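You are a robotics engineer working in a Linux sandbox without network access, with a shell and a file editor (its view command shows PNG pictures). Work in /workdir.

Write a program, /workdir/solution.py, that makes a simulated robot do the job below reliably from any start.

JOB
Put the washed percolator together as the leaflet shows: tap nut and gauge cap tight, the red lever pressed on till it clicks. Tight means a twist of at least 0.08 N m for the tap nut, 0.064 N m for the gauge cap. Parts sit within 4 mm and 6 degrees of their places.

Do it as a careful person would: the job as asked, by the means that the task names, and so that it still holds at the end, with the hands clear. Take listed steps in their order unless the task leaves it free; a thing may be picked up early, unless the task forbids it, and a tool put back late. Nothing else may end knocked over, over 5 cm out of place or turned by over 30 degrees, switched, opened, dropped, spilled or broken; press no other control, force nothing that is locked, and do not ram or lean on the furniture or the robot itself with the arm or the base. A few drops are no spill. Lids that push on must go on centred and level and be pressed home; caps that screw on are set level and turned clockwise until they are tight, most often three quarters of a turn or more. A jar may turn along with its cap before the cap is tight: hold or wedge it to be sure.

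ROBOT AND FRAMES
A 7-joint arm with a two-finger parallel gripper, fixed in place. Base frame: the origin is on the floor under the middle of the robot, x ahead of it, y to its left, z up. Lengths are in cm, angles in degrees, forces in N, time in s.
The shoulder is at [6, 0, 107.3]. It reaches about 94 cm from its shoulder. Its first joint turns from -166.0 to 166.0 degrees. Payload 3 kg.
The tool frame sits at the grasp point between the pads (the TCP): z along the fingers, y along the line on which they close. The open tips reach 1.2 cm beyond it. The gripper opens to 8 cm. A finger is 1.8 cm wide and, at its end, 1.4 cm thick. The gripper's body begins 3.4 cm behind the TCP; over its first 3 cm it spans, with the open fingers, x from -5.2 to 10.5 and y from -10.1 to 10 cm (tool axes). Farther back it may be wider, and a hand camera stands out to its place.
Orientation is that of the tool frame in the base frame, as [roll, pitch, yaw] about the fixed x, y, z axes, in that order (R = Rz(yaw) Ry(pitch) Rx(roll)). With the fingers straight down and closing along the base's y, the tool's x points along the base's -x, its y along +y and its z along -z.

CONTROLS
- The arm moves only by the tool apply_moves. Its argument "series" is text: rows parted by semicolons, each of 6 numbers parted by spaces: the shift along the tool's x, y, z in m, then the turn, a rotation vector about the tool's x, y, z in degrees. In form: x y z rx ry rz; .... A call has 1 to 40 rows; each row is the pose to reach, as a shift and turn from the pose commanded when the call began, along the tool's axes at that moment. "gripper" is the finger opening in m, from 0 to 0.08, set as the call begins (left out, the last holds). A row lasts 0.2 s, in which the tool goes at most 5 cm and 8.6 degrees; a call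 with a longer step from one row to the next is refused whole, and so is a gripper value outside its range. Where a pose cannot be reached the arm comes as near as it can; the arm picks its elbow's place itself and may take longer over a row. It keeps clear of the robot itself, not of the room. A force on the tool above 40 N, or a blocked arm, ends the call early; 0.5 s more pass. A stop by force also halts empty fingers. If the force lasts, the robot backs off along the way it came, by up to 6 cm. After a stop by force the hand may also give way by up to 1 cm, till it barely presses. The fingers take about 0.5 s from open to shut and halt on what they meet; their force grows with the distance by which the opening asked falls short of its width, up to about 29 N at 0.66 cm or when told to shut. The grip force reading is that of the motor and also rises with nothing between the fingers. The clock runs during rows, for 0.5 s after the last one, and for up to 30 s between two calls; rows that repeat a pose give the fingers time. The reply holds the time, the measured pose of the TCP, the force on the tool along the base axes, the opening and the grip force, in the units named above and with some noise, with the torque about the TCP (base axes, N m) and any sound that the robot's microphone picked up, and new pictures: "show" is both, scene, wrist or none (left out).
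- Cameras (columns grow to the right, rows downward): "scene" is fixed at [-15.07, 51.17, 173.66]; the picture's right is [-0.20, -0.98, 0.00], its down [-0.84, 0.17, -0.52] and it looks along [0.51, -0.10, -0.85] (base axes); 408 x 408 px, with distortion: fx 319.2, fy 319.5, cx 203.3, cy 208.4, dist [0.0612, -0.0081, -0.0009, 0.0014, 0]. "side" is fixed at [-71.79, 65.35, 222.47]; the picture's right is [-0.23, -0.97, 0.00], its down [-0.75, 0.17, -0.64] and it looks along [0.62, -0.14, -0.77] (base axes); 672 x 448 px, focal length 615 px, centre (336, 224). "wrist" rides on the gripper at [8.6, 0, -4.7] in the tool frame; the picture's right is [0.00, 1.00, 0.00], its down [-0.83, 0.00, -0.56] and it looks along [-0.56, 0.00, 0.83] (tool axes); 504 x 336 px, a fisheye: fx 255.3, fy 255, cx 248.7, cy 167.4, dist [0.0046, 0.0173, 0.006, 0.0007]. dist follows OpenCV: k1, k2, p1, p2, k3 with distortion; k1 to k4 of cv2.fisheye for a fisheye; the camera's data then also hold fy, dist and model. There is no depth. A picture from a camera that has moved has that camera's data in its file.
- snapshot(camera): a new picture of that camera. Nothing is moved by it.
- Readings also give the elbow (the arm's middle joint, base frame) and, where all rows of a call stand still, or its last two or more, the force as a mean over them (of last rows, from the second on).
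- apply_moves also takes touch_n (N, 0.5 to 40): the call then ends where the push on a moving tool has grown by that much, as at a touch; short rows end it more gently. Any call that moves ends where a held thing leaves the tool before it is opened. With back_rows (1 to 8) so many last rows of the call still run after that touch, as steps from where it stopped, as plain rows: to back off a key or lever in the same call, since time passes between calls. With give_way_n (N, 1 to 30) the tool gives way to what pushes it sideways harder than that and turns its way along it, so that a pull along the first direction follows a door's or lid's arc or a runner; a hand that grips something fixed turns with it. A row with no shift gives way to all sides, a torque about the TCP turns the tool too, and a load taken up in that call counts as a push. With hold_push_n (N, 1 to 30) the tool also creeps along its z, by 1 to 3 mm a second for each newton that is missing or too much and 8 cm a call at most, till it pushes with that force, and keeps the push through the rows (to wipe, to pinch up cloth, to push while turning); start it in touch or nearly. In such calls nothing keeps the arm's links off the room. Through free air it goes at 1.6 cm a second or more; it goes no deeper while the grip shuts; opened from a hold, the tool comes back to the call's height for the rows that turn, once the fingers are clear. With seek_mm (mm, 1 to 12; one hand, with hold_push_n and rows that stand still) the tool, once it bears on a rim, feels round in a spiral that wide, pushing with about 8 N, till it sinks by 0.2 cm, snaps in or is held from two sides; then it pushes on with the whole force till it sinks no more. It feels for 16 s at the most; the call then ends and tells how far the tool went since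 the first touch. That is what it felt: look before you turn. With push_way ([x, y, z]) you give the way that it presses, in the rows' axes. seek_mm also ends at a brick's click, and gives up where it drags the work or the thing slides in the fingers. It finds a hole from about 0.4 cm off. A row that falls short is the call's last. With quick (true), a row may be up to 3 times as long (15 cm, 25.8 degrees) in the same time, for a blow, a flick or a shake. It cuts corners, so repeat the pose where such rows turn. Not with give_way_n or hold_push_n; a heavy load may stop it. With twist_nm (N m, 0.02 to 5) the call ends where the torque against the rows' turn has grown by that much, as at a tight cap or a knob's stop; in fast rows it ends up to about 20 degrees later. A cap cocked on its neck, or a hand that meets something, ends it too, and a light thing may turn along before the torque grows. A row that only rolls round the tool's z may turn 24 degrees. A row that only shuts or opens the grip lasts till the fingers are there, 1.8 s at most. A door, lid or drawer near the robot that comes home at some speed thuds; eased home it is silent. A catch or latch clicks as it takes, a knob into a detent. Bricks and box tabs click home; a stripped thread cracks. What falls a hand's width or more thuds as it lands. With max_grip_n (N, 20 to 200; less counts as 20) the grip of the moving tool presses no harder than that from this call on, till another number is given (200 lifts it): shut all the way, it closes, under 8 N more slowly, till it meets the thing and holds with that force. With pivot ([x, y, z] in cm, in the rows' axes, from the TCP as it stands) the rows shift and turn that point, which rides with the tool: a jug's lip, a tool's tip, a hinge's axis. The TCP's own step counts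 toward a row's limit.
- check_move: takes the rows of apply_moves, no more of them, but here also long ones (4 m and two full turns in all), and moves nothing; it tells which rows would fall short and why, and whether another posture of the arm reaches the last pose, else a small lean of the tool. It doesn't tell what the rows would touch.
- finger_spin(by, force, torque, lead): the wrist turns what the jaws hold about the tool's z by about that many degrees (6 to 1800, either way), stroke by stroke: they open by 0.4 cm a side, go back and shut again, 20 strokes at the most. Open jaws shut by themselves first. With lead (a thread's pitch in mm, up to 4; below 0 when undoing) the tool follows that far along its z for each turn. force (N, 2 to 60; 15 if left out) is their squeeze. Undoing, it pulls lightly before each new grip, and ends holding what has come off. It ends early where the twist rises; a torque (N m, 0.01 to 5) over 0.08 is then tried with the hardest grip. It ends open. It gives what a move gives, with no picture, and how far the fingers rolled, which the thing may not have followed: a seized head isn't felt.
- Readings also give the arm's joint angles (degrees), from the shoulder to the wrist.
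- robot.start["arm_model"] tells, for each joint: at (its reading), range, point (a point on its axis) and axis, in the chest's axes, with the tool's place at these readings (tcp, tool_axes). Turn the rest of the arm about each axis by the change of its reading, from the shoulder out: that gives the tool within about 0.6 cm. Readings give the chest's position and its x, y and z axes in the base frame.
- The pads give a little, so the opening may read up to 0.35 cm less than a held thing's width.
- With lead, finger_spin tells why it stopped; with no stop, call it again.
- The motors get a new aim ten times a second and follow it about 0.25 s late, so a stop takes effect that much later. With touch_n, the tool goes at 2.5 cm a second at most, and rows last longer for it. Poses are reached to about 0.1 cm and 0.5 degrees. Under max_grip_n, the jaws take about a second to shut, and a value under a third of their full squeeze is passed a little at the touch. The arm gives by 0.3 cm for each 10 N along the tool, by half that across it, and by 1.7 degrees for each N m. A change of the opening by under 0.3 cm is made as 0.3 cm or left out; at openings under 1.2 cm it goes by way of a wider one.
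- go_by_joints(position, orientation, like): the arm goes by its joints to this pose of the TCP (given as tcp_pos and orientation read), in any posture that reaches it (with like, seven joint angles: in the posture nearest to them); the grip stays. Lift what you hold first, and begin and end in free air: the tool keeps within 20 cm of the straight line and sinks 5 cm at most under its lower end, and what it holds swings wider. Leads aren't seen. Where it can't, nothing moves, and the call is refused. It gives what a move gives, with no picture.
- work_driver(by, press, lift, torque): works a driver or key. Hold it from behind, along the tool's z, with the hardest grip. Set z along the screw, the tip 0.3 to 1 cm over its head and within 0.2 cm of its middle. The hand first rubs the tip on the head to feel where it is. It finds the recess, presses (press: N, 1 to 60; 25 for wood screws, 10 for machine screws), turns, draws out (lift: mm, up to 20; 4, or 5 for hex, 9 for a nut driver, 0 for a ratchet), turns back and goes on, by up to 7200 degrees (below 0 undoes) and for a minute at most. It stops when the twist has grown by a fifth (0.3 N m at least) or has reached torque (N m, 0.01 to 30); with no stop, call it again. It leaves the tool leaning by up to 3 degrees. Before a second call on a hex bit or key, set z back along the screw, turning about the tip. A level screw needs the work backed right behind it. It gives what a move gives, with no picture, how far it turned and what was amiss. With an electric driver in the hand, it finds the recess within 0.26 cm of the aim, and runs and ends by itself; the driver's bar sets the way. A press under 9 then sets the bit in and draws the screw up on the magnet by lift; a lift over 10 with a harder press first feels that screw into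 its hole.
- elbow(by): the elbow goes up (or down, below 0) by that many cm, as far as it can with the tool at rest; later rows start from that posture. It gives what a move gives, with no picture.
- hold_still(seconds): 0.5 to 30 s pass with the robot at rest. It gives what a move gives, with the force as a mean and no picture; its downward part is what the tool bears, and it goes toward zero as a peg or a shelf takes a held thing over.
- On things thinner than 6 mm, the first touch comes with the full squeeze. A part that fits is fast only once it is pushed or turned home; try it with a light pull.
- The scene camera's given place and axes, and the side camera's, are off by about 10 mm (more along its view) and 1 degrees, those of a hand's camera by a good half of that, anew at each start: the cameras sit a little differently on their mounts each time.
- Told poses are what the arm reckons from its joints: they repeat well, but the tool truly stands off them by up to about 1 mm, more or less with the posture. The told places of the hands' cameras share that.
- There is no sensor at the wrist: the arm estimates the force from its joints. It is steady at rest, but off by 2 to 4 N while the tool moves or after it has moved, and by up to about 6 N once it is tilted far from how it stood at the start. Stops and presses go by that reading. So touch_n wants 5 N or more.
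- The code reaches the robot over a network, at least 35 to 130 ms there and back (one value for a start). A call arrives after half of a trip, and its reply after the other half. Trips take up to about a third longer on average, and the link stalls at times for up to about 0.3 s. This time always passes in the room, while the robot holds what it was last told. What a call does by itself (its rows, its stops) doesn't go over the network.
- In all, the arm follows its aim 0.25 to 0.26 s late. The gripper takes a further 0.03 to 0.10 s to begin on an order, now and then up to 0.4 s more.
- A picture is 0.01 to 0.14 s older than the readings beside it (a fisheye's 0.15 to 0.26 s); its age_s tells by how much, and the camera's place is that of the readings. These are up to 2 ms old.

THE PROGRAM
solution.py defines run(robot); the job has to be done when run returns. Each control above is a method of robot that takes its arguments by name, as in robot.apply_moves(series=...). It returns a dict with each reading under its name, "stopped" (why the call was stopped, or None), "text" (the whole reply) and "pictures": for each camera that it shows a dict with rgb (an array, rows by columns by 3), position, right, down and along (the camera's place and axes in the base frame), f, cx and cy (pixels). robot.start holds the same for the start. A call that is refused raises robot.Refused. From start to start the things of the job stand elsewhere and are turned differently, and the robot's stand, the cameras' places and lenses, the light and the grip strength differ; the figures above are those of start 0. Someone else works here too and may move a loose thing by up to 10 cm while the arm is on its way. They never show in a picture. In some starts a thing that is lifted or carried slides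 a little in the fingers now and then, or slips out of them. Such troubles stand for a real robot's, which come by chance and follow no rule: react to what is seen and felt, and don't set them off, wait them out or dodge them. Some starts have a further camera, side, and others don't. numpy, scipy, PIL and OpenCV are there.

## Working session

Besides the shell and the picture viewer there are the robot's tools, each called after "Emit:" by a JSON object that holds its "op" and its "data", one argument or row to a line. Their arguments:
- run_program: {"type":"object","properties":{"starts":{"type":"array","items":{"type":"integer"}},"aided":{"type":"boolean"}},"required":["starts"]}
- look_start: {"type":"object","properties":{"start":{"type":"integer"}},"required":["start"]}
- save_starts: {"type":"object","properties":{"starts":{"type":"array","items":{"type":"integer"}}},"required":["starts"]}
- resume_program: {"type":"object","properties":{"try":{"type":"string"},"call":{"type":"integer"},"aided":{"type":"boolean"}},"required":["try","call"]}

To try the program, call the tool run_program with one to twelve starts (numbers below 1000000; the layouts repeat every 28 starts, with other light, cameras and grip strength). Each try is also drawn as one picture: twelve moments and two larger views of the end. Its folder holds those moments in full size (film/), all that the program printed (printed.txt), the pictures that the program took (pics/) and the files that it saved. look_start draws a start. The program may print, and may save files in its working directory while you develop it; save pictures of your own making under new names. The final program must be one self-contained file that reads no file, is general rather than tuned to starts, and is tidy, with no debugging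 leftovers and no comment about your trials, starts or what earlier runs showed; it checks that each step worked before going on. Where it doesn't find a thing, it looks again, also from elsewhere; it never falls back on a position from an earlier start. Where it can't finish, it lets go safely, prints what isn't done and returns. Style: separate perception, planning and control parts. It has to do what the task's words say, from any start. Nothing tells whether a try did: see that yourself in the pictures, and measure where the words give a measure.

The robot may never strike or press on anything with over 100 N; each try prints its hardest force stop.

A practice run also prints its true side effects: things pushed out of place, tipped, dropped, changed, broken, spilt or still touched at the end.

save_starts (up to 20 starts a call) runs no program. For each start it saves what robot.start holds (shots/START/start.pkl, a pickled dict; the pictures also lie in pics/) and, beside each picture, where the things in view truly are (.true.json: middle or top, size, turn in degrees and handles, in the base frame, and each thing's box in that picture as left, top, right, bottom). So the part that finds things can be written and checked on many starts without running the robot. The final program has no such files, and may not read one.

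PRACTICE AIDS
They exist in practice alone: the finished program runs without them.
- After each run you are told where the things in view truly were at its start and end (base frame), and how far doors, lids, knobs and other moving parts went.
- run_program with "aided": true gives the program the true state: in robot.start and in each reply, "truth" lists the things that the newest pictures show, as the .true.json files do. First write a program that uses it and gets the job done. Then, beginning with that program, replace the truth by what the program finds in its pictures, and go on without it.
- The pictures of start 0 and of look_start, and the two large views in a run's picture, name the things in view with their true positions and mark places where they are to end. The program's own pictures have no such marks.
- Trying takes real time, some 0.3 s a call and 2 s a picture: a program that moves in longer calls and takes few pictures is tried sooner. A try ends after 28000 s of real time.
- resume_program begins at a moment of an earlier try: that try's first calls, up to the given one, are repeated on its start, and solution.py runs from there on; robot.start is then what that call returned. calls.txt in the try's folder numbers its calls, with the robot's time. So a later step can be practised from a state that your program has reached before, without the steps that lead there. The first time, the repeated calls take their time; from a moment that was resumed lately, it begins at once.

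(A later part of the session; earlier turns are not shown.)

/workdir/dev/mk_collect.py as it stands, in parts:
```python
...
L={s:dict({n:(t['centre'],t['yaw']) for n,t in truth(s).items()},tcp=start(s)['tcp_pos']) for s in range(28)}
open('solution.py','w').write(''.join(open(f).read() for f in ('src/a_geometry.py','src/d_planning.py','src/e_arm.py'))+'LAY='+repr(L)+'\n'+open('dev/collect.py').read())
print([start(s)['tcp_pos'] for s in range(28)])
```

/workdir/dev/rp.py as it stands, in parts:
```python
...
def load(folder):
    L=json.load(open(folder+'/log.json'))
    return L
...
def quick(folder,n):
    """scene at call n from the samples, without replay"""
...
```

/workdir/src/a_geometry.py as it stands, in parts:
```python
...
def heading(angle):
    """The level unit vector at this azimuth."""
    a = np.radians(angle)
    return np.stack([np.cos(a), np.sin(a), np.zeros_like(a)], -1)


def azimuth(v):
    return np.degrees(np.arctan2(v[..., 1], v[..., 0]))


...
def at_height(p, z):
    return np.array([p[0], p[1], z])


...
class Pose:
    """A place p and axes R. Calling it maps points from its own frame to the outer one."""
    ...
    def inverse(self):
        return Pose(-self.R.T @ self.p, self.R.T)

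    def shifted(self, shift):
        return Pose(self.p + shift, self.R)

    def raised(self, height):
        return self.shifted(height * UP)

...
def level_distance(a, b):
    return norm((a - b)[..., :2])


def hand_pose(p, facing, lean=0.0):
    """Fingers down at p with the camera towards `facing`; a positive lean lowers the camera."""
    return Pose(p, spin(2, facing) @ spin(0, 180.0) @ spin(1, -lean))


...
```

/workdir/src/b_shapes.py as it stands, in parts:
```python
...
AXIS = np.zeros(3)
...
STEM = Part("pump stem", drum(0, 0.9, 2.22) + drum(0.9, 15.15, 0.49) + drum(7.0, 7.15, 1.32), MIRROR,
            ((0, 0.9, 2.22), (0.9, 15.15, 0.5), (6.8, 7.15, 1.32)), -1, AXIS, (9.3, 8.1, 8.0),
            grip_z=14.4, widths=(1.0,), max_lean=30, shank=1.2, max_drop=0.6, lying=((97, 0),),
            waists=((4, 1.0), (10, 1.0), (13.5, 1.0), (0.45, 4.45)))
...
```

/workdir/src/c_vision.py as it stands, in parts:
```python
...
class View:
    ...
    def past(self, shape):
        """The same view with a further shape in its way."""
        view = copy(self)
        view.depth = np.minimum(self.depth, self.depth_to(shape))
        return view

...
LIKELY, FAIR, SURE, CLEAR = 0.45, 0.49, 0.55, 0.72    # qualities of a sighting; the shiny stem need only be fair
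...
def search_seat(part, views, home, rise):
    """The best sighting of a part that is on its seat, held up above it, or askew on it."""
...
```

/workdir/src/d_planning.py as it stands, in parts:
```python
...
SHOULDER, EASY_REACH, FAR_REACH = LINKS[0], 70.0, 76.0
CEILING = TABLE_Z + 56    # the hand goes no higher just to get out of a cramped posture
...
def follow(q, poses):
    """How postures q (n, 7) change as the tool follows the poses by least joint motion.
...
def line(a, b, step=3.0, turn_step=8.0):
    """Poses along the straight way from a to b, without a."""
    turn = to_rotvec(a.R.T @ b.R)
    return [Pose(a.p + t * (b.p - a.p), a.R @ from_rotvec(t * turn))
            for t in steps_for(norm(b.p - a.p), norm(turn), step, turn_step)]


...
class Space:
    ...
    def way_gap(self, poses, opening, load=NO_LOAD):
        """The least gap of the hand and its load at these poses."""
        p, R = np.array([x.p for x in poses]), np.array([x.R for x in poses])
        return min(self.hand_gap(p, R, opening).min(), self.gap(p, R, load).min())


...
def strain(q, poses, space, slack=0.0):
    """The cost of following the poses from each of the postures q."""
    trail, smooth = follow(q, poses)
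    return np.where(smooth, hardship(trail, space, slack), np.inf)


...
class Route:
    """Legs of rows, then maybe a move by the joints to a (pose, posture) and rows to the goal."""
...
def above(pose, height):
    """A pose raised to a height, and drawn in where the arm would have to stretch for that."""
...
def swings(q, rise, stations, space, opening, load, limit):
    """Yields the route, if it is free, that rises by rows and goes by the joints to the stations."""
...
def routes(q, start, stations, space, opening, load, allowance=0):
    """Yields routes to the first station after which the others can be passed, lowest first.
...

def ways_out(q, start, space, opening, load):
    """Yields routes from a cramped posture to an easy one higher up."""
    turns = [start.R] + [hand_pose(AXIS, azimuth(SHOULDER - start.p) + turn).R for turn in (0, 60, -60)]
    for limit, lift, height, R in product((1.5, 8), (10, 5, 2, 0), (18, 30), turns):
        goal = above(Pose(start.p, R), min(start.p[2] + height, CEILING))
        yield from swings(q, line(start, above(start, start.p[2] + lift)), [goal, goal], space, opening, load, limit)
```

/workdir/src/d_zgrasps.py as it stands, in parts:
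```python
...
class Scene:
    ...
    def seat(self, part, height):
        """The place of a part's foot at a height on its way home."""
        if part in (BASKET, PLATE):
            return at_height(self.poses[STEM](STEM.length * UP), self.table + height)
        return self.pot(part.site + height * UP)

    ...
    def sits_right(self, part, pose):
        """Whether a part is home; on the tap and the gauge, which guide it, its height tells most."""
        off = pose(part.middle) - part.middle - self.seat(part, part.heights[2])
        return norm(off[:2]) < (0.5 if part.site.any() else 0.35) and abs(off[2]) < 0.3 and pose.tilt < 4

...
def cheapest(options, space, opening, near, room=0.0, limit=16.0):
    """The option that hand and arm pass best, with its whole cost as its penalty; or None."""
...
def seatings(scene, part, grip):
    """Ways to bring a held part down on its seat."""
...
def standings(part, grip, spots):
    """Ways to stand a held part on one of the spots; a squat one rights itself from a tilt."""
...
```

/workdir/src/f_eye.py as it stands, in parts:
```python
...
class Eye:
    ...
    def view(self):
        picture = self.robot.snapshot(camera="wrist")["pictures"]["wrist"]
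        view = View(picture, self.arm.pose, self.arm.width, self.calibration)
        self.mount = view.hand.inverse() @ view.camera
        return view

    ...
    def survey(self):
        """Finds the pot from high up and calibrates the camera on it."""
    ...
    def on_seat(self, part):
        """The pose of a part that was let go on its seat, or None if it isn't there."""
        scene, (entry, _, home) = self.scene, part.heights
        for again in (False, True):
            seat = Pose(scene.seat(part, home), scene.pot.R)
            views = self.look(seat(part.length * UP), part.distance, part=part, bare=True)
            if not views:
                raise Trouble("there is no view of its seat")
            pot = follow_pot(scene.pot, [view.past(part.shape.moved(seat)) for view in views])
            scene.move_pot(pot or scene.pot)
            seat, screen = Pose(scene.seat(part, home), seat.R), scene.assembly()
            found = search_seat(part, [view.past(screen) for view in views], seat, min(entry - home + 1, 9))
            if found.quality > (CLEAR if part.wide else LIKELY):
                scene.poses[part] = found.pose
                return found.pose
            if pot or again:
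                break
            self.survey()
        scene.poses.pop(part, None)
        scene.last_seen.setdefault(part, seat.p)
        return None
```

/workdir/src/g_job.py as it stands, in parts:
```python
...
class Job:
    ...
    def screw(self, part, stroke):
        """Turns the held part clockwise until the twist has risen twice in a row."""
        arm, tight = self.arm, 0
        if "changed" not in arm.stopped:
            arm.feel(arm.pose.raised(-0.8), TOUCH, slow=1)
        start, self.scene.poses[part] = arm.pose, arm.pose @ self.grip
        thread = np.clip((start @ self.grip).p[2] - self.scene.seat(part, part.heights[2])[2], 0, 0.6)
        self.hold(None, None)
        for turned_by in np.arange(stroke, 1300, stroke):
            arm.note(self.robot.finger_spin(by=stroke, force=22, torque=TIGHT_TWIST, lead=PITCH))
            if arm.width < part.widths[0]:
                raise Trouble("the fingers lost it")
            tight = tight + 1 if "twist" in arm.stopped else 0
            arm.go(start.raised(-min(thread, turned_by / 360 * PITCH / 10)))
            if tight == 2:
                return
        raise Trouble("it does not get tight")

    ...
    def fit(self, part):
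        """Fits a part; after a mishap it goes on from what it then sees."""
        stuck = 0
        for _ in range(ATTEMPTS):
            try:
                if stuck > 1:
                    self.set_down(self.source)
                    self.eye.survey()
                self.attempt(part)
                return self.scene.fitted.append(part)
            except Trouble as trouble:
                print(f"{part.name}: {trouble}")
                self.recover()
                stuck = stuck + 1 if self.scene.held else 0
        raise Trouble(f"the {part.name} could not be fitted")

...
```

```bash
cd /workdir && grep -n "fit pump stem" -A60 runs/046_start125/trace.txt | cut -c1-170 | head -64
```

```text
154:> fit pump stem #255
155-  = search pump stem 2v q0.71 [-6.57 42.29 0.78] t0.2 y134 truth [-6.6 42.2] z0.8 t0
156-  = plan_transfer 4.3 [-6.61 42.27 14.58] t165.0 y119 1.6 [0.00 0.00 22.20] t165.0 y105
157-  > pick pump stem #259
158-   #260 725s apply_ gripper=0.022 [-4.91 35.13 19.84] F [0 -0 1] w2.21 
159-   = confirm [-0.07 -0.07 -0.00]
160-   #266 739s apply_ touch_n=8 [-6.49 42.28 14.51] F [1 1 3] w2.21 
161-   #267 740s apply_ gripper=0 [-6.49 42.27 14.53] F [1 1 3] w0.94 
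162-   = sight_held q0.80 [-3.56 -0.02 13.28] lean 15.0 side 0.2 was [-3.51 -0.00 13.27] lean 14.8 side 0.0 dz-0.04 t0/0
163-  > aim pump stem #269
164-   #270 747s apply_ [-2.16 13.33 40.38] F [1 0 1] w0.00 stopped in row 19: the held thing left the tool; the commanded pose is heard: thud
165-   !! aim a part slipped out of the fingers
166-  !! attempt a part slipped out of the fingers
167- > recover  #270
168-  = follow_pot [0.01 -0.08 -0.00] t0.0 y-0
169-  = search_seat pump stem 2v q0.41 [0.01 0.15 7.73] t0.5 y0 truth [-1.8 15.3] z0.0 t0
170-  = search pump stem 2v q0.69 [-1.84 15.42 0.10] t0.1 y135 truth [-1.8 15.3] z0.0 t0
171-  = search pump stem 2v q0.78 [-1.83 15.45 0.01] t0.1 y135 truth [-1.8 15.3] z0.0 t0
172-  = plan_transfer none
173-  > rearrange pump stem #283
174-   = tray_spots 8
175-   = plan_transfer 10.7 [-1.84 15.72 15.06] t143.1 y-90 0.3 [13.15 -37.79 15.85] t143.0 y-105
176-   > pick pump stem #287
177-    #288 809s apply_ gripper=0.022 [15.83 -32.16 26.53] F [-1 -1 1] w2.21 
178-    = confirm [-0.01 0.00 0.00]
179-    #294 824s apply_ touch_n=8 [-1.79 15.68 15.10] F [-1 -1 -2] w2.21 
180-    #295 824s apply_ gripper=0 [-1.78 15.67 15.09] F [-1 -1 -2] w0.91 
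181-    = sight_held q0.42 [-8.84 0.07 12.28] lean 36.8 side -0.1 was [-8.87 0.00 12.21] lean 37.0 side 0.0 dz-0.14 t0/0
182-   !! rearrange there is no free way to the place
183-  !! attempt there is no free way to the place
184- > recover  #297
185-  > aim pump stem #298
186-   !! aim there is no free way to the place
187-  !! attempt there is no free way to the place
188- > recover  #298
189- > recover  #299
190- #302 842s go_by_ [5.37 12.34 50.04] F [-1 -0 -3] w0.91 
191- #305 846s go_by_ [8.47 10.81 56.06] F [-1 1 -2] w0.91 
192- #308 851s go_by_ [8.52 10.87 56.08] F [-1 0 -2] w0.91 
193- > recover  #309
194- #312 857s go_by_ [10.91 9.80 56.07] F [-2 -2 -2] w0.91 
195- #315 861s go_by_ [11.04 9.92 56.10] F [-2 -1 -1] w0.91 
196- #318 866s go_by_ [11.07 9.94 56.11] F [-2 -1 -3] w0.91 
197- > recover  #319
198- #322 873s go_by_ [13.62 8.70 56.07] F [-2 -1 -3] w0.91 
199- #325 877s go_by_ [13.63 8.71 56.12] F [-1 -1 -1] w0.91 
200- #328 881s go_by_ [13.64 8.69 56.09] F [-1 -0 -1] w0.91 
201- > recover  #329
202- #332 888s go_by_ [14.49 8.29 56.09] F [-2 -0 -1] w0.91 
203- #335 892s go_by_ [14.59 8.14 56.07] F [-2 -1 -1] w0.91 
204- #338 896s go_by_ [14.59 8.18 56.09] F [-1 0 -2] w0.91 
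205- > recover  #339
206- #342 902s go_by_ [14.66 8.22 56.03] F [-0 -1 -2] w0.91 
207- #345 907s go_by_ [14.71 8.05 56.05] F [-0 -0 -2] w0.91 
208- #348 912s go_by_ [14.75 8.04 56.08] F [-3 -0 -2] w0.91 
209- > recover  #349
210- !! fit the pump stem could not be fitted
211-#352 918s go_by_ [14.71 8.02 56.05] F [-3 -0 -2] w0.89 
212-#355 922s go_by_ [14.72 7.97 56.05] F [-3 0 -1] w0.89 
213-#358 926s go_by_ [14.66 8.06 56.06] F [-1 -1 -2] w0.89 
214-#361 938s apply_ touch_n=8 [3.84 12.98 39.73] F [-0 -1 -1] w0.89 
```

```bash
cd /workdir && cat > dev/u3.py <<'EOF'
exec(open('/workdir/dev/rp.py').read())
import time
f='runs/046_start125'
job=quick(f,297); sc=job.scene; arm=job.arm
sc.fitted=[p for p in sc.fitted if p is not STEM]
print(sc.held.name, np.round(arm.pose.p,1), [p.name for p in sc.fitted])
space=sc.space()
print('gap here',space.way_gap([arm.pose],arm.width,arm.load), 'hand only',space.way_gap([arm.pose],arm.width))
for h in (2,4,7,10,14,18,22,26,30):
    a=above(arm.pose,arm.pose.p[2]+h); w=line(arm.pose,a)
    s=arm.pose.raised(h); w2=line(arm.pose,s)
    print(h,np.round(sc.pot.inverse()(a.p),1),'gap %.2f'%space.way_gap(w,arm.width,arm.load),'strain',strain(arm.q[None],w,space,.6),'| straight gap %.2f'%space.way_gap(w2,arm.width,arm.load),strain(arm.q[None],w2,space,.6), np.round(follow(arm.q[None],w2)[0][-1,0]))
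put=cheapest(seatings(sc,STEM,job.grip),space,STEM.opening,arm.q); print(put and put.penalty)
EOF
timeout 550 python3 dev/u3.py 2>&1 | cut -c1-300
```

```text
pump stem [65.7 33.8 94. ] ['tap plunger', 'tap nut', 'tap lever', 'sight tube', 'gauge cap']
gap here -0.9461699079530028 hand only 0.14427634661341815
2 [-1.8 15.7 22.1] gap -0.97 strain [0.01] | straight gap -0.95 [0.01] [18. 41.  4. 77. 31. 81. 56.]
4 [-1.6 15.6 24.1] gap -1.01 strain [0.01] | straight gap -0.95 [0.01] [17. 40.  4. 76. 31. 83. 57.]
7 [-1.3 15.4 27.1] gap -1.03 strain [0.01] | straight gap -0.95 [0.01] [17. 38.  4. 74. 31. 86. 59.]
10 [-0.8 15.2 30.1] gap -1.24 strain [0.01] | straight gap -0.95 [0.01] [17. 37.  4. 72. 31. 89. 61.]
14 [-0.1 14.9 34.1] gap -1.82 strain [0.01] | straight gap -0.95 [0.01] [17. 36.  5. 67. 31. 93. 63.]
18 [ 0.9 14.4 38.1] gap -1.97 strain [0.01] | straight gap -0.95 [0.02] [16. 36.  5. 62. 31. 98. 66.]
22 [ 2.1 13.8 42.1] gap -1.95 strain [0.01] | straight gap -0.95 [0.02] [ 16.  38.   5.  53.  31. 104.  69.]
26 [ 3.6 13.1 46.1] gap -1.96 strain [0.01] | straight gap -0.95 [0.31] [ 16.  43.   6.  39.  31. 111.  74.]
30 [ 5.3 12.3 50.1] gap -2.40 strain [0.01] | straight gap -0.95 [inf] [ 14.  50.  15.  21.  28. 122.  82.]
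1.6072377087885579
```

```bash
cd /workdir && grep -n "fit tap lever" -A95 runs/046_start115/trace.txt | cut -c1-190 | grep -v "gripper=" | head -90
```

```text
66:> fit tap lever #115
67-  = search tap lever 2v q0.73 [20.85 -45.14 1.32] t100.1 y90 truth [20.8 -42.9] z-0.5 t100
68-  = plan_transfer none
69-  > rearrange tap lever #119
70-   = tray_spots 8
71-   = plan_transfer 0.4 [20.84 -44.35 1.48] t180.0 y-100 2.0 [11.67 -37.77 2.25] t180.0 y-100
72-   > pick tap lever #123
74-    = confirm [0.02 0.02 0.00]
75-    #130 394s apply_ touch_n=8 [20.82 -44.40 2.30] F [-1 0 1] w3.31 TOUCH
77-    = sight_held q0.51 [-0.76 0.02 0.89] lean 100.5 side 0.0 was [-0.77 -0.00 0.97] lean 100.4 side 0.0 dz0.70 t100/100
78-   #135 405s apply_ touch_n=8 [11.66 -37.75 3.04] F [-0 -0 1] w2.02 TOUCH
80-  = search tap lever 2v q0.82 [11.08 -37.27 2.19] t99.5 y-31 truth [13.0 -38.5] z0.3 t100
81-  = plan_transfer none
82-  > rearrange tap lever #141
83-   = tray_spots 8
84-   = plan_transfer 1.4 [14.04 -39.05 2.57] t128.0 y149 4.6 [10.88 -26.39 4.27] t136.5 y-120
85-   > pick tap lever #145
87-    = confirm [0.01 0.07 0.00]
88-    #152 439s apply_ touch_n=8 [14.09 -39.09 2.50] F [-1 3 -0] w3.20 
90-    = sight_held q0.93 [1.90 -0.01 2.95] lean -47.7 side -0.0 was [1.92 0.00 2.93] lean -47.7 side 0.0 dz0.69 t100/100
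91-   #157 449s go_by_ [10.93 -26.41 11.31] F [0 1 -2] w1.91 
92-   #159 455s apply_ touch_n=8 [10.90 -26.32 4.59] F [-1 -0 1] w1.91 TOUCH
94-  #163 463s go_by_ [10.91 -27.06 23.05] F [-1 2 -0] w3.10 
95-  = search tap lever 2v q0.82 [10.35 -27.23 0.98] t0.4 y-120 truth [10.3 -27.3] z0.8 t0
96-  = plan_transfer 0.3 [10.33 -27.22 4.48] t180.0 y-100 3.2 [17.47 0.00 17.05] t180.0 y-100
97-  > pick tap lever #167
99-   = confirm [-0.02 0.02 -0.00]
100-   #174 481s apply_ touch_n=8 [10.37 -27.27 4.58] F [-0 2 -0] w3.10 
102-   = sight_held q0.74 [0.02 -0.00 3.67] lean -0.1 side 0.0 was [0.01 0.00 3.60] lean -0.0 side 0.0 dz0.13 t0/0
103-  > aim tap lever #177
104-   = sight_held q0.74 [0.02 -0.00 3.61] lean -0.1 side 0.0 was [0.02 -0.00 3.67] lean -0.1 side 0.0 dz0.11 t0/0
105-   = seat_shift [-0.02 0.03 0.00]
106-  > insert tap lever #179
107-   #184 496s apply_ touch_n=8 [17.44 -0.02 17.14] F [-0 2 -1] w1.94 
108-   > press  #184
109-    #185 499s apply_ touch_n=30 [17.40 -0.05 16.83] F [-2 0 9] w1.94 TOUCH heard: snap
111-  = follow_pot none
112-  = search_seat tap lever 2v q0.78 [17.60 -0.04 13.30] t0.3 y1 truth [17.6 -0.0] z13.1 t0
113-> fit sight tube #192
114-  = search sight tube 2v q0.72 [11.37 26.28 0.80] t0.2 y180 truth [11.4 26.2] z0.8 t0
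115-  = plan_transfer 0.2 [11.36 26.21 16.80] t179.8 y81 1.1 [9.55 9.55 25.80] t180.0 y-100
116-  > pick sight tube #196
118-   = confirm [0.01 -0.01 -0.00]
119-   #203 530s apply_ touch_n=8 [11.39 26.23 16.81] F [-0 0 -0] w2.34 
121-   = sight_held q0.85 [-0.07 0.09 15.93] lean 0.3 side -0.2 was [-0.06 0.00 16.01] lean 0.3 side 0.0 dz0.09 t0/0
122-  > aim sight tube #206
123-   = sight_held q0.87 [-0.09 0.02 16.01] lean 0.4 side -0.0 was [-0.07 0.09 15.93] lean 0.3 side -0.2 dz0.04 t0/0
124-   = seat_shift [-0.07 -0.09 0.00]
125-  > insert sight tube #208
126-   #212 549s apply_ touch_n=8 [9.66 9.62 27.02] F [1 1 -0] w1.08 
127-   #213 551s apply_ touch_n=8 [9.65 9.61 25.91] F [1 1 -1] w1.08 
129-  = follow_pot [0.11 -0.01 -0.00] t0.0 y0
130-  = search_seat sight tube 2v q0.62 [9.16 9.46 9.52] t1.4 y-0 truth [9.6 9.5] z9.6 t0
131-> fit gauge cap #219
132-  = search gauge cap 2v q0.80 [15.06 -22.71 0.89] t0.2 y179 truth [15.1 -22.7] z0.8 t0
133-  = plan_transfer 0.4 [15.07 -22.71 3.49] t180.0 y-105 0.3 [9.55 9.55 26.80] t180.0 y-105
134-  > pick gauge cap #223
136-   = confirm [0.01 0.01 -0.00]
137-   #227 581s apply_ touch_n=8 [15.10 -22.70 3.46] F [2 2 -0] w4.18 
139-   = sight_held q0.78 [-0.03 0.00 2.56] lean 0.5 side 0.0 was [-0.02 0.00 2.57] lean 0.4 side 0.0 dz0.13 t1/1
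140-  > aim gauge cap #230
141-   #232 590s go_by_ [9.52 9.54 31.68] F [0 1 -0] w2.88 
142-   = sight_held q0.83 [-0.02 0.02 2.58] lean 0.4 side 0.0 was [-0.03 0.00 2.56] lean 0.5 side 0.0 dz0.07 t0/0
143-   = seat_shift [-0.02 0.00 0.00]
144-  > insert gauge cap #234
145-   #239 600s apply_ touch_n=8 [9.59 9.54 26.87] F [0 2 2] w2.92 
146-   > screw gauge cap #239
147-    #240 601s apply_ touch_n=8 [9.59 9.54 26.87] F [0 3 0] w2.92 TOUCH
148-    #241 621s finger by=120 force=22 torque=0.14 lead=3 [9.56 9.53 26.76] F [-1 1 0] w4.50 
149-    #243 643s finger by=120 force=22 torque=0.14 lead=3 [9.60 9.57 26.67] F [0 1 -0] w4.50 
150-    #245 664s finger by=120 force=22 torque=0.14 lead=3 [10.38 9.79 26.63] F [0 1 -0] w4.46 
151-    #247 687s finger by=120 force=22 torque=0.14 lead=3 [9.99 9.96 26.37] F [1 1 -0] w4.57 
152-    #249 710s finger by=120 force=22 torque=0.14 lead=3 [9.97 10.10 26.36] F [0 1 -1] w4.54 
153-    #251 739s finger by=120 force=22 torque=0.14 lead=3 [10.02 10.41 25.97] F [1 1 -0] w4.54 the twist at the wrist rose to the torque asked for fingers rolled: 83.0
154-    #253 760s finger by=120 force=22 torque=0.14 lead=3 [10.50 10.05 26.04] F [-1 2 -1] w4.43 the twist at the wrist rose to the torque asked for fingers rolled: 2.0
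155-  MOVED percolator [52.2, 2.1, 86.3] [51.6, 1.0, 86.3] #257
156-  MOVED tap plunger [39.0, 2.0, 85.8] [38.5, 1.1, 85.8] #257
157-  MOVED sight tube [47.0, -7.5, 91.9] [46.4, -8.4, 91.9] #257
158-  MOVED tap nut [39.1, 2.0, 86.1] [38.4, 1.1, 86.1] #257
159-  MOVED tap lever [39.0, 2.0, 89.4] [38.5, 1.1, 89.4] #257
160-  = follow_pot none
161-  = search_seat gauge cap 2v q0.71 [10.17 10.44 23.70] t2.0 y59 truth [10.3 10.5] z23.6 t0
```

```bash
cd /workdir && cat > dev/u4.py <<'EOF'
exec(open('/workdir/dev/rp.py').read())
f='runs/046_start115'
L=load(f)
for n in range(238,258):
    x=L[n]; r=x[2]
    if isinstance(r,dict) and 'tcp_pos' in r: print(n,x[0],round(r['time']),np.round(r['tcp_pos'],2),np.round(r['orientation'],1),r['grip_width'],np.round(r['joint angles']),r['contact_force'],r['ft_torque'])
EOF
timeout 550 python3 dev/u4.py 2>&1 | cut -c1-220; grep -h " finger by=120" runs/046_start*/trace.txt | awk '{print $8,$9}' | tr -d '[' | awk '{d=sqrt(($1-9.55)^2+($2-9.55)^2); printf "%.2f ", d} END{print ""}' | cut -c1-1500
```

```text
238 apply_moves 596 [ 46.97  -7.46 103.29] [179.6  -0.4  75.2] 2.88 [-13. -20.   3. 146.   2.  54.  93.] [-0.3, 1.4, -1.3] [-0.04, -0.16, 0.02]
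239 apply_moves 600 [ 46.99  -7.51 100.9 ] [-180.    -0.7   75.7] 2.92 [-13. -18.   2. 148.   2.  50.  92.] [0.4, 2.4, 2.3] [-0.1, -0.1, 0.03]
240 apply_moves 601 [ 46.99  -7.51 100.9 ] [-180.    -0.7   75.7] 2.92 [-13. -18.   2. 148.   2.  50.  92.] [0.4, 2.7, 0.4] [-0.18, -0.12, 0.03]
241 finger_spin 621 [ 47.02  -7.5  100.79] [179.7  -1.   75.5] 4.5 [-14. -18.   3. 148.   3.  50.  92.] [-0.7, 1.1, 0.5] [0.03, -0.32, 0.05]
242 apply_moves 622 [ 46.96  -7.58 100.8 ] [-180.    -0.6   75.5] 4.5 [-14. -18.   4. 148.   2.  50.  92.] [-0.2, 1.0, -0.3] [-0.02, -0.25, 0.03]
243 finger_spin 643 [ 46.98  -7.54 100.7 ] [179.7  -0.8  75.1] 4.5 [-15. -18.   4. 148.   3.  49.  92.] [0.4, 0.9, -0.3] [0.03, -0.18, -0.09]
244 apply_moves 644 [ 47.    -7.54 100.7 ] [-179.6   -0.7   75.6] 4.5 [-15. -18.   4. 148.   3.  50.  92.] [0.1, 2.0, -0.4] [-0.01, -0.17, -0.15]
245 finger_spin 664 [ 46.2   -7.77 100.66] [-179.8   -1.1   75.6] 4.46 [-16. -19.   5. 149.   3.  50.  91.] [0.2, 0.8, -0.3] [-0.12, -0.11, -0.07]
246 apply_moves 666 [ 46.88  -7.48 100.55] [179.9  -0.5  75.7] 4.57 [-16. -18.   5. 148.   3.  49.  92.] [-4.8, 1.0, 0.4] [0.0, -0.15, 0.04]
247 finger_spin 687 [ 46.59  -7.93 100.4 ] [179.8  -0.3  75.8] 4.57 [-17. -18.   6. 149.   3.  49.  91.] [0.9, 1.2, -0.4] [0.05, 0.02, 0.06]
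248 apply_moves 688 [ 46.93  -7.54 100.52] [-179.8   -0.6   75.8] 4.57 [-17. -18.   6. 148.   3.  50.  91.] [-0.4, 0.9, -1.2] [0.0, -0.23, 0.02]
249 finger_spin 710 [ 46.61  -8.07 100.39] [-179.9   -0.8   75.8] 4.54 [-17. -18.   6. 148.   4.  50.  90.] [0.0, 1.0, -1.0] [0.17, -0.14, 0.02]
250 apply_moves 710 [ 47.03  -7.56 100.43] [-179.9   -0.8   75.8] 4.54 [-17. -18.   6. 148.   4.  50.  91.] [-0.3, 0.9, -0.1] [-0.06, -0.14, 0.01]
251 finger_spin 739 [ 46.56  -8.38 100.  ] [179.3  -0.1 142.4] 4.54 [ -9. -18.  -3. 149.  -0.  48.  26.] [0.9, 1.1, -0.4] [-0.06, -0.11, -0.11]
252 apply_moves 742 [ 46.97  -7.48 100.3 ] [179.8  -0.8  75.9] 4.54 [-18. -18.   7. 148.   4.  49.  91.] [-0.1, 0.8, -0.6] [0.06, -0.17, -0.02]
253 finger_spin 760 [ 46.08  -8.03 100.07] [179.7  -0.3 124. ] 4.43 [-12. -19.   0. 150.   1.  49.  44.] [-0.7, 1.5, -0.8] [-0.14, -0.15, -0.12]
254 apply_moves 763 [ 46.98  -7.52 100.26] [179.9  -0.8  75.7] 4.43 [-18. -18.   7. 148.   4.  49.  91.] [0.9, 1.5, 0.4] [-0.18, -0.14, -0.17]
255 apply_moves 764 [ 46.95  -7.52 104.26] [179.9  -0.8  75.8] 4.43 [-18. -21.   7. 145.   4.  56.  91.] [-0.1, 0.6, -1.2] [-0.01, -0.06, -0.27]
256 apply_moves 769 [ 47.1   -6.9  107.63] [-179.7    0.  -150.4] 4.43 [  3. -24. -11. 142.  -5.  61. -35.] [0.0, 1.8, -0.1] [-0.11, -0.11, -0.29]
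0.02 0.05 0.86 0.60 0.69 0.98 1.07 1.18 1.20 1.20 1.23 1.24 1.23 1.27 1.28 1.30 1.29 1.33 1.35 1.30 1.46 1.93 1.97 0.06 0.04 0.05 0.05 0.06 0.17 0.08 0.09 0.09 0.10 0.23 0.19 0.28 0.19 0.09 0.10 0.21 0.32 0.38 0.49 0.24 0.23 0.03 0.04 0.02 0.01 0.09 0.03 0.02 0.13 0.14 0.11 0.04 0.09 0.09 0.07 0.09 0.07 0.04 0.15 0.15 0.15 0.23 0.08 0.20 0.05 0.08 0.06 0.08 0.08 0.04 0.23 0.07 0.15 0.08 0.06 0.08 0.09 0.09 0.08 0.12 0.09 0.10 0.09 0.15 0.19 0.09 0.04 
```

```bash
cd /workdir && python3 - <<'EOF'
import re
def sub(path,old,new):
    s=open(path).read(); assert s.count(old)==1,(path,old,s.count(old)); open(path,'w').write(s.replace(old,new))
sub('src/d_planning.py','''def ways_out(q, start, space, opening, load):
    """Yields routes from a cramped posture to an easy one higher up."""
    turns =''','''def ways_aside(q, start, space, opening, load):
    """Yields short level routes away from what the hand or its load is too close to."""
    gap = space.way_gap([start], opening, load)
    for shift in (3, 6) if gap < 0.5 else ():
        legs = [line(start, start.shifted(shift * heading(way)), 0.8) for way in range(0, 360, 20)]
        for leg in sorted(legs, key=lambda leg: -space.way_gap(leg[-1:], opening, load)):
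            if (space.way_gap(leg, opening, load) > gap - 0.05 and space.way_gap(leg[-1:], opening, load) > 1
                    and np.isfinite(strain(q[None], leg, space, slack=0.6)[0])):
                yield Route([leg], leg[-1])


def ways_out(q, start, space, opening, load):
    """Yields routes out of a tight place, or from a cramped posture to an easy one higher up."""
    yield from ways_aside(q, start, space, opening, load)
    turns =''')
sub('src/f_eye.py','''            found = search_seat(part, [view.past(screen) for view in views], seat, min(entry - home + 1, 9))
            if found.quality > (CLEAR if part.wide else LIKELY):
                scene.poses[part] = found.pose
                return found.pose
            if pot or again:
                break
            self.survey()
        scene.poses.pop(part, None)
        scene.last_seen.setdefault(part, seat.p)
        return None
''','''            found = search_seat(part, [view.past(screen) for view in views], seat, min(entry - home + 1, 9))
            pose = found.pose if found.quality > (CLEAR if part.wide else LIKELY) else None
            if pot or again or pose and scene.sits_right(part, pose):
                break
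            self.survey()
        if pose:
            scene.poses[part] = pose
        else:
            scene.poses.pop(part, None)
            scene.last_seen.setdefault(part, seat.p)
        return pose
''')
sub('src/g_job.py','''                if stuck > 1:
''','''                if stuck % 3 == 2:
''')
sub('src/g_job.py','''            tight = tight + 1 if "twist" in arm.stopped else 0
''','''            tight = tight + 1 if "twist" in arm.stopped else 0
            if level_distance(arm.pose.p, start.p) > 0.4:
                start = Pose(at_height(arm.pose.p, start.p[2]), start.R)
''')
EOF
cat dev/v0.py; cat > dev/u5.py <<'EOF'
exec(open('/workdir/dev/rp.py').read())
import time
f='runs/046_start125'
job=quick(f,297); sc=job.scene; arm=job.arm
sc.fitted=[p for p in sc.fitted if p is not STEM]
space=sc.space()
r=next(ways_out(arm.q,arm.pose,space,arm.width,arm.load)); leg=r.legs[0]
print(np.round(sc.pot.inverse()(leg[-1].p),1),len(leg),space.way_gap(leg[-1:],arm.width,arm.load))
q=follow(arm.q[None],leg)[0][-1,0]
put=cheapest(seatings(sc,STEM,job.grip),space,STEM.opening,arm.q)
hand=sc.pot@hand_pose((13.15,-37.79,15.85),0,0)
spots=[sc.pot([13.15,-37.79,0.8])]
put2=cheapest(standings(STEM,job.grip,spots),space,STEM.opening,arm.q)
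for p in (put,put2):
  for al in (0,3):
    t=time.time(); r=next(routes(q,leg[-1],p.stations,space,arm.width,arm.load,al),None)
    print(al,r and ([np.round(sc.pot.inverse()(l[-1].p),1) for l in r.legs],bool(r.by_joints)),round(time.time()-t,1))
EOF
timeout 550 python3 dev/u5.py 2>&1 | cut -c1-300
```

```text
import os; os.environ['OMP_NUM_THREADS']=os.environ['OPENBLAS_NUM_THREADS']='1'
import sys,time,pickle,glob; sys.path.insert(0,'/workdir/dev')
for f in sorted(glob.glob('/workdir/src/*.py')): exec(compile(open(f).read(),f,'exec'))
from data import *
np.set_printoptions(precision=2,suppress=True,linewidth=200)
def views(s,tags=None,cal=Calibration()):
    o=[]
    for tag,pic,tr,p,R,w in log(s):
        if tags and tag not in tags: continue
        v=View(pic,Pose(p,R),w,cal); v.tag=tag; v.truth={t['name']:t for t in tr}; v.raw=pic['rgb']; o.append(v)
    return o
def true_pot(s):
    P=truth(s)['percolator']; t=P['yaw']-90
    return Pose(at_height(np.array(P['centre'])-4.4*heading(t),74),spin(2,t))
def calibrated(s,tags=None):
    cp,cR,g,p,R=pickle.load(open('/workdir/dev/cal.pkl','rb'))[s]
    return views(s,tags,Calibration(Pose(cp,cR),g)),Pose(p,R)
def overlay(v,items,centre=None,half=None,size=300,gain=1.,mask=False):
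    im=np.clip(v.rgb,0,255).astype(np.uint8)
    if mask: im[v.depth.repeat(3,0).repeat(3,1)[:336,:504]<50]//=2
    if centre is None: M=np.array([[size/336,0,0],[0,size/336,0.]]); dims=(int(size*1.5),size)
    else:
        q=v.camera.inverse()(centre); c=v.lens(q); k=size/(2*half*255/norm(q)); M=np.array([[k,0,size/2-k*c[0]],[0,k,size/2-k*c[1]]]); dims=(size,size)
    im=cv2.warpAffine(im,M,dims,flags=cv2.INTER_CUBIC); im=(255*(im/255.)**(1/gain)).astype(np.uint8)
    for shape,pose in items:
        rel=v.camera.inverse()@pose; e=shape.outline(rel.inverse().p); px,seen=v.sees(e['point'],rel)
        for u,ok in zip(px@M[:,:2].T+M[:,2],seen):
            if abs(u).max()<1e4: cv2.circle(im,(int(u[0]*8),int(u[1]*8)),5,(0,255,0) if ok else (255,0,255),-1,cv2.LINE_AA,3)
    return im
def section(v,pose,rmax,z0,z1,px=60,gain=1.):
    s=unit(np.cross(pose.axis,v.camera.p-pose.p)); r=np.arange(-rmax,rmax,1/px); z=np.arange(z1,z0,-1/px)
    q=v.lens(v.camera.inverse()(pose.p+r[None,:,None]*s+z[:,None,None]*pose.axis)).astype(np.float32)
    im=cv2.remap(np.clip(v.rgb,0,255).astype(np.uint8),q,None,cv2.INTER_CUBIC); im=(255*(im/255.)**(1/gain)).astype(np.uint8)
    for k in range(int(np.ceil(z0)),int(z1)+1):
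        y=int((z1-k)*px); cv2.putText(im,str(k),(0,y),0,.4,(255,255,0))
        for j in np.arange(-int(rmax),int(rmax)+.1,.5): cv2.circle(im,(int((j+rmax)*px),y),1,(0,255,0),-1)
    return im
[-7.8 16.3 20.1] 10 2.2986612101191244
0 None 0.0
3 None 0.0
0 None 0.1
3 None 0.0
```

```bash
cd /workdir && python3 - <<'EOF'
s=open('src/d_planning.py').read()
i=s.index('def ways_aside'); 
s=s[:i]+'''def ways_up(q, start, space, opening, load):
    """Yields routes straight up out of a tight place, after a step aside where that is needed."""
    gap = min(space.way_gap([start], opening, load), 0.5)
    shifts = [AXIS] + [reach * heading(way) for reach in (3, 6) for way in range(0, 360, 20)]
    for lift, shift in product((24, 20, 16, 12), shifts):
        aside = start.shifted(shift)
        step, rise = line(start, aside, 0.8), line(aside, aside.raised(lift))
        if (rise[-1].p[2] < CEILING and space.way_gap(step, opening, load) > gap - 0.05
                and space.way_gap(rise, opening, load) > 0.5
                and np.isfinite(strain(q[None], step + rise, space, slack=0.6)[0])):
            yield Route([step, rise], rise[-1])


def ways_out(q, start, space, opening, load):
    """Yields routes from a cramped posture or place to an easy one higher up."""
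    turns = [start.R] + [hand_pose(AXIS, azimuth(SHOULDER - start.p) + turn).R for turn in (0, 60, -60)]
    for limit, lift, height, R in product((1.5, 8), (10, 5, 2, 0), (18, 30), turns):
        goal = above(Pose(start.p, R), min(start.p[2] + height, CEILING))
        yield from swings(q, line(start, above(start, start.p[2] + lift)), [goal, goal], space, opening, load, limit)
    yield from ways_up(q, start, space, opening, load)


'''
open('src/d_planning.py','w').write(s)
EOF
git diff --no-index --stat dev/src_bak_2 src | tail -5; tail -c 200 dev/src_bak_2/d_planning.py | od -c | tail -3; tail -c 50 src/d_planning.py | od -c | tail -3
cat > dev/u5.py <<'EOF'
exec(open('/workdir/dev/rp.py').read())
import time
f='runs/046_start125'
job=quick(f,297); sc=job.scene; arm=job.arm
sc.fitted=[p for p in sc.fitted if p is not STEM]
space=sc.space()
t=time.time();r=next(ways_out(arm.q,arm.pose,space,arm.width,arm.load)); leg=sum(r.legs,[])
print([np.round(sc.pot.inverse()(l[-1].p),1) for l in r.legs],r.by_joints,space.way_gap(leg[-1:],arm.width,arm.load),time.time()-t)
q=follow(arm.q[None],leg)[0][-1,0]; print(q)
put=cheapest(seatings(sc,STEM,job.grip),space,STEM.opening,arm.q)
spots=[sc.pot([13.15,-37.79,0.8])]
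put2=cheapest(standings(STEM,job.grip,spots),space,STEM.opening,arm.q)
for p in (put,put2):
  for al in (0,3):
    t=time.time(); r=next(routes(q,leg[-1],p.stations,space,arm.width,arm.load,al),None)
    print(al,r and ([np.round(sc.pot.inverse()(l[-1].p),1) for l in r.legs],bool(r.by_joints)),round(time.time()-t,1))
EOF
timeout 550 python3 dev/u5.py 2>&1 | cut -c1-300
```

```text
0000260   o   p   e   n   i   n   g   ,       l   o   a   d   ,       l
0000300   i   m   i   t   )  \n  \n  \n
0000310
0000040       o   p   e   n   i   n   g   ,       l   o   a   d   )  \n
0000060  \n  \n
0000062
[array([ 0.6, 17.4, 20.1]), array([ 0.6, 17.4, 44.1])] None 5.958988157830433 0.7023944854736328
[ 14.16  34.42   4.62  56.24  31.17 105.67  67.68]
0 ([array([-0. ,  0.3, 41.7])], False) 0.0
3 ([array([-0. ,  0.3, 41.7])], False) 0.0
0 ([array([ 13.3, -37.5,  44.1]), array([ 13.3, -37.5,  19.9])], False) 0.0
3 ([array([ 13.3, -37.5,  44.1]), array([ 13.3, -37.5,  19.9])], False) 0.0bash: git: command not found
```

```bash
cd /workdir && sed -n 1,66p runs/046_start115/trace.txt | cut -c1-170 | grep -v "gripper=" ; ls runs/044_start115; cat runs/044_start115/printed.txt; grep -n "go_by_joints\|stopped" runs/044_start115/calls.txt | cut -c1-200 | head -20
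```

```text
= calibrate 8 views q0.72 [56.73 2.10 74.03] t0.0 y-180
= calibrate 
= search percolator lid 2v q0.84 [-1.39 -34.30 0.73] t0.5 y180 truth [-1.4 -34.3] z0.8 t0
= search tap nut 2v q0.95 [14.39 -31.62 0.76] t0.2 y180 truth [14.4 -31.6] z0.8 t0
= search gauge cap 2v q0.87 [15.43 -22.60 0.87] t0.2 y180 truth [15.5 -22.7] z0.8 t0
= search tap lever 2v q0.77 [21.13 -45.04 1.19] t96.8 y90 truth [21.1 -42.9] z-0.5 t100
= search tap plunger 2v q0.88 [19.93 -36.44 -0.02] t0.2 y180 truth [19.9 -36.5] z0.0 t0
= search spreader plate 2v q0.86 [6.64 39.42 0.82] t0.0 y180 truth [6.7 39.4] z0.8 t0
= search filter basket 2v q0.71 [-6.64 26.23 0.82] t0.5 y-72 truth [-6.7 26.2] z0.8 t0
= search pump stem 2v q0.75 [-11.07 41.58 0.78] t0.6 y180 truth [-11.0 41.5] z0.8 t0
= search sight tube 2v q0.68 [11.43 26.34 0.84] t0.5 y180 truth [11.4 26.3] z0.8 t0
> fit tap plunger #25
  = search tap plunger 2v q0.80 [19.92 -36.48 -0.01] t0.1 y180 truth [19.9 -36.5] z0.0 t0
  = plan_transfer 0.3 [19.92 -36.47 4.20] t180.0 y-115 4.5 [17.47 0.00 14.10] t180.0 y-115
  > pick tap plunger #29
   = confirm [0.02 0.00 -0.00]
   #36 119s apply_ touch_n=8 [19.95 -36.47 4.25] F [-0 -0 -0] w3.24 
   = sight_held q0.80 [-0.07 0.03 4.23] lean 0.5 side -0.1 was [-0.06 0.00 4.25] lean 0.4 side 0.0 dz0.05 t0/0
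  > aim tap plunger #39
   = sight_held q0.74 [-0.07 0.00 4.27] lean 0.5 side -0.0 was [-0.07 0.03 4.23] lean 0.5 side -0.1 dz0.04 t0/0
   = seat_shift [0.01 0.06 0.00]
  > insert tap plunger #41
   #46 137s apply_ touch_n=8 [17.49 -0.07 14.16] F [-1 0 -0] w0.94 
  = follow_pot [-0.06 -0.01 -0.00] t0.0 y-0
  = search_seat tap plunger 2v q0.84 [17.55 -0.03 9.37] t0.0 y0 truth [17.6 0.0] z9.4 t0
> fit tap nut #52
  = search tap nut 2v q0.86 [14.54 -31.63 0.81] t0.4 y180 truth [14.6 -31.6] z0.8 t0
  = plan_transfer 0.5 [14.55 -31.62 2.41] t180.0 y-113 5.4 [17.47 0.00 13.40] t180.0 y-113
  > pick tap nut #56
   = confirm [0.07 -0.12 0.01]
   #63 168s apply_ touch_n=8 [14.47 -31.47 2.40] F [-0 0 0] w5.33 
   = sight_held q0.89 [0.04 0.00 1.62] lean -0.3 side 0.0 was [0.03 0.00 1.58] lean -0.4 side 0.0 dz0.01 t0/0
  > aim tap nut #66
   #68 178s go_by_ [17.46 -0.01 25.92] F [-0 1 -1] w4.03 
   = sight_held q0.72 [0.04 0.01 1.63] lean 0.0 side -0.0 was [0.04 0.00 1.62] lean -0.3 side 0.0 dz0.01 t0/0
   = seat_shift [0.01 0.08 0.00]
  > insert tap nut #70
   #72 186s apply_ touch_n=8 [17.39 -0.08 13.43] F [0 2 -3] w4.03 TOUCH
   > screw tap nut #72
    #73 191s finger by=44 force=22 torque=0.14 lead=3 [17.41 0.03 13.53] F [1 1 -1] w6.16 
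    #75 200s finger by=44 force=22 torque=0.14 lead=3 [17.35 -0.02 13.36] F [0 -0 -0] w6.34 
    #77 208s finger by=44 force=22 torque=0.14 lead=3 [17.50 -0.01 13.31] F [-1 1 -1] w6.19 
    #79 217s finger by=44 force=22 torque=0.14 lead=3 [17.43 0.03 13.28] F [0 1 -0] w6.34 
    #81 225s finger by=44 force=22 torque=0.14 lead=3 [17.43 0.04 13.26] F [-0 1 -1] w6.19 
    #83 234s finger by=44 force=22 torque=0.14 lead=3 [17.41 0.03 13.32] F [0 1 -1] w6.34 
    #85 242s finger by=44 force=22 torque=0.14 lead=3 [17.43 0.09 13.11] F [0 -1 0] w6.19 
    #87 250s finger by=44 force=22 torque=0.14 lead=3 [17.44 0.00 13.14] F [-1 0 -1] w6.34 
    #89 259s finger by=44 force=22 torque=0.14 lead=3 [17.34 0.15 13.12] F [1 1 1] w6.19 
    #91 268s finger by=44 force=22 torque=0.14 lead=3 [17.47 0.02 13.08] F [-1 1 -1] w6.34 
    #93 276s finger by=44 force=22 torque=0.14 lead=3 [17.34 0.07 13.05] F [-1 1 -1] w6.34 
    #95 284s finger by=44 force=22 torque=0.14 lead=3 [17.37 0.12 13.02] F [-0 1 0] w6.34 
    #97 293s finger by=44 force=22 torque=0.14 lead=3 [17.39 0.09 12.93] F [1 2 -1] w6.34 
    #99 302s finger by=44 force=22 torque=0.14 lead=3 [17.42 0.08 12.92] F [0 1 -1] w6.34 
    #101 311s finger by=44 force=22 torque=0.14 lead=3 [17.39 0.14 12.90] F [-2 1 0] w6.34 
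    #103 319s finger by=44 force=22 torque=0.14 lead=3 [17.41 0.11 12.87] F [-1 1 0] w6.34 
    #105 328s finger by=44 force=22 torque=0.14 lead=3 [17.38 0.18 12.86] F [-1 1 0] w6.34 
    #107 342s finger by=44 force=22 torque=0.14 lead=3 [17.34 -0.06 12.84] F [-1 1 -1] w6.19 the twist at the wrist rose to the torque asked for fingers rolled: 2.0
    #109 355s finger by=44 force=22 torque=0.14 lead=3 [17.39 -0.11 12.83] F [0 1 -2] w6.34 the twist at the wrist rose to the torque asked for fingers rolled: 1.0
  = follow_pot [0.19 0.01 -0.00] t0.0 y0
  = search_seat tap nut 2v q0.72 [17.52 0.00 11.23] t0.2 y-0 truth [17.5 -0.0] z11.2 t0
> fit tap lever #115
calls.txt
film
film.png
pics
printed.txt
solution.py
tap lever: a move by the joints ended early (the held thing left the tool; the commanded pose is now the measured one)
tap lever: the tap lever was not found
tap lever: the tap lever was not found
tap lever: the tap lever was not found
tap lever: the tap lever was not found
tap lever: the tap lever was not found
tap lever: the tap lever was not found
tap lever: the tap lever was not found
tap lever: the tap lever was not found
Stopped: the tap lever could not be fitted. Not done: tap lever, sight tube, gauge cap, pump stem, filter basket, spreader plate, percolator lid
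62:62 185.4 s go_by_joints
151:151 450.4 s go_by_joints
```

```bash
cd /workdir && sed -n 118,156p runs/044_start115/calls.txt | cut -c1-120 | tr '\n' '|'; echo; ls runs | tail -20 | tr '\n' ' '; cat > solution.py <<'EOF'
def run(robot):
    print(robot.start["text"][:900])
EOF
```

```text
118 386.9 s apply_moves|119 387.0 s snapshot|120 389.2 s apply_moves|121 392.6 s apply_moves|122 392.6 s snapshot|123 393.9 s apply_moves|124 394.9 s apply_moves|125 395.8 s apply_moves|126 399.5 s apply_moves|127 400.4 s apply_moves|128 402.4 s apply_moves|129 402.4 s snapshot|130 407.0 s apply_moves|131 410.6 s apply_moves|132 411.5 s apply_moves|133 413.3 s apply_moves|134 417.5 s apply_moves|135 417.5 s snapshot|136 420.8 s apply_moves|137 420.9 s snapshot|138 426.3 s apply_moves|139 426.4 s snapshot|140 430.3 s apply_moves|141 430.4 s snapshot|142 433.7 s apply_moves|143 438.7 s apply_moves|144 438.8 s snapshot|145 440.0 s apply_moves|146 444.4 s apply_moves|147 445.3 s apply_moves|148 447.3 s apply_moves|149 447.3 s snapshot|150 449.0 s apply_moves|151 450.4 s go_by_joints|152 451.9 s apply_moves|153 455.2 s apply_moves|154 455.2 s snapshot|155 458.8 s apply_moves|156 458.8 s snapshot|
044_start115 044_start116 044_start117 044_start118 044_start119 044_start120 044_start121 044_start122 044_start123 045_start115 046_start115 046_start124 046_start125 046_start126 046_start127 046_start128 046_start129 046_start130 046_start131 046_start132 
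```

Emit:
{"op": "resume_program", "data": {
  "try": "044_start115",
  "call": 150
}}

```text
start 115: the program ran to its end; ended at 449 s after 0 calls; force stops 1, the hardest at 40 N; side effects: pc lever is still touched; picture: runs/047_start115/film.png
truly, at the start (base frame, cm): percolator middle [52.4, 2.1, 86.3], turned -90.0 degrees; tap plunger middle [36.7, 38.5, 76.4], turned -156.0 degrees; sight tube middle [45.4, -24.2, 83.1], turned -80.0 degrees; pump stem middle [67.9, -39.4, 82.4], turned 97.0 degrees; filter basket middle [63.5, -24.1, 77.3], turned -80.0 degrees; spreader plate middle [50.2, -37.3, 75.8], turned -80.0 degrees; percolator lid middle [58.0, 36.4, 77.5], turned 84.0 degrees; tap nut middle [42.2, 33.7, 75.7], turned -75.0 degrees; tap lever middle [35.5, 44.9, 74.9], turned -179.0 degrees; gauge cap middle [41.2, 24.7, 76.3], turned -171.0 degrees; teal parts tray middle [56.7, -30.9, 75.9], turned -80.0 degrees
truly, at the end (base frame, cm): percolator middle [52.3, 2.1, 86.3], turned -90.0 degrees; tap plunger middle [39.2, 2.1, 85.9], turned -140.0 degrees; sight tube middle [45.4, -24.2, 83.1], turned -80.0 degrees; pump stem middle [67.9, -39.4, 82.4], turned 97.0 degrees; filter basket middle [63.5, -24.1, 77.3], turned -80.0 degrees; spreader plate middle [50.2, -37.3, 75.8], turned -80.0 degrees; percolator lid middle [58.0, 36.4, 77.5], turned 84.0 degrees; tap nut middle [39.1, 2.1, 86.1], turned 9.0 degrees; tap lever middle [43.4, 38.1, 84.5], turned 61.0 degrees; gauge cap middle [41.2, 24.7, 76.3], turned -171.0 degrees; blue parts tray middle [54.5, 32.6, 74.5], turned -89.0 degrees; percolator leaflet middle [86.9, 37.5, 87.3], turned -93.0 degrees
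time: 449.0
tcp_pos: [42.34, 38.66, 85.43]
orientation: [-179.4, -47.8, -28.6]
contact_force: [0.6, 2.4, -0.9]
ft_torque: [-0.09, -0.04, -0.26]
grip_width: 1.91
gripper_force: 30.1
joint angles: [35.1, 23.9, 23.9, 127.6, -75.4, 60.1, -36.0]
elbow: [20.22, 14.12, 133.1]
joints allow a turn about the tool's z of: [150.0, -170.0]
chest position: [-0.0, -0.01, 107.29]
chest axes: [[1.0, 0.0, 0.0], [0.0, 1.0, 0.0], [0.0, 0.0, 1.0]]
stops so far: 1, the hardest at 40 N
```

Emit:
{"op": "resume_program", "data": {
  "try": "044_start115",
  "call": 126
}}

```text
start 115: the program ran to its end; ended at 399 s after 0 calls; force stops 1, the hardest at 40 N; side effects: pc left is still touched; picture: runs/048_start115/film.png
truly, at the start (base frame, cm): percolator middle [52.4, 2.1, 86.3], turned -90.0 degrees; tap plunger middle [36.7, 38.5, 76.4], turned -156.0 degrees; sight tube middle [45.4, -24.2, 83.1], turned -80.0 degrees; pump stem middle [67.9, -39.4, 82.4], turned 97.0 degrees; filter basket middle [63.5, -24.1, 77.3], turned -80.0 degrees; spreader plate middle [50.2, -37.3, 75.8], turned -80.0 degrees; percolator lid middle [58.0, 36.4, 77.5], turned 84.0 degrees; tap nut middle [42.2, 33.7, 75.7], turned -75.0 degrees; tap lever middle [35.5, 44.9, 74.9], turned -179.0 degrees; gauge cap middle [41.2, 24.7, 76.3], turned -171.0 degrees; teal parts tray middle [56.7, -30.9, 75.9], turned -80.0 degrees
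truly, at the end (base frame, cm): percolator middle [52.3, 2.1, 86.3], turned -90.0 degrees; tap plunger middle [39.2, 2.1, 85.9], turned -140.0 degrees; sight tube middle [45.4, -24.2, 83.1], turned -80.0 degrees; pump stem middle [67.9, -39.4, 82.4], turned 97.0 degrees; filter basket middle [63.5, -24.1, 77.3], turned -80.0 degrees; spreader plate middle [50.2, -37.3, 75.8], turned -80.0 degrees; percolator lid middle [58.0, 36.4, 77.5], turned 84.0 degrees; tap nut middle [39.1, 2.1, 86.1], turned 9.0 degrees; tap lever middle [35.5, 44.9, 74.9], turned -179.0 degrees; gauge cap middle [41.2, 24.7, 76.3], turned -171.0 degrees; blue parts tray middle [54.5, 32.6, 74.5], turned -89.0 degrees
time: 399.5
tcp_pos: [35.37, 46.33, 76.31]
orientation: [-179.7, 0.0, -89.4]
contact_force: [0.4, 0.3, 0.6]
ft_torque: [-0.08, 0.07, -0.06]
grip_width: 3.31
gripper_force: 0.0
joint angles: [37.7, 34.5, 17.5, 124.4, -25.2, 24.3, -15.2]
elbow: [23.82, 16.92, 128.9]
joints allow a turn about the tool's z of: [190.0, -220.0]
chest position: [-0.0, -0.01, 107.29]
chest axes: [[1.0, 0.0, 0.0], [0.0, 1.0, 0.0], [0.0, 0.0, 1.0]]
stops so far: 1, the hardest at 40 N
stopped in row 15: the force on the tool changed by as much as was asked; the commanded pose now lies on the row's line, as far along as the tool got
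```

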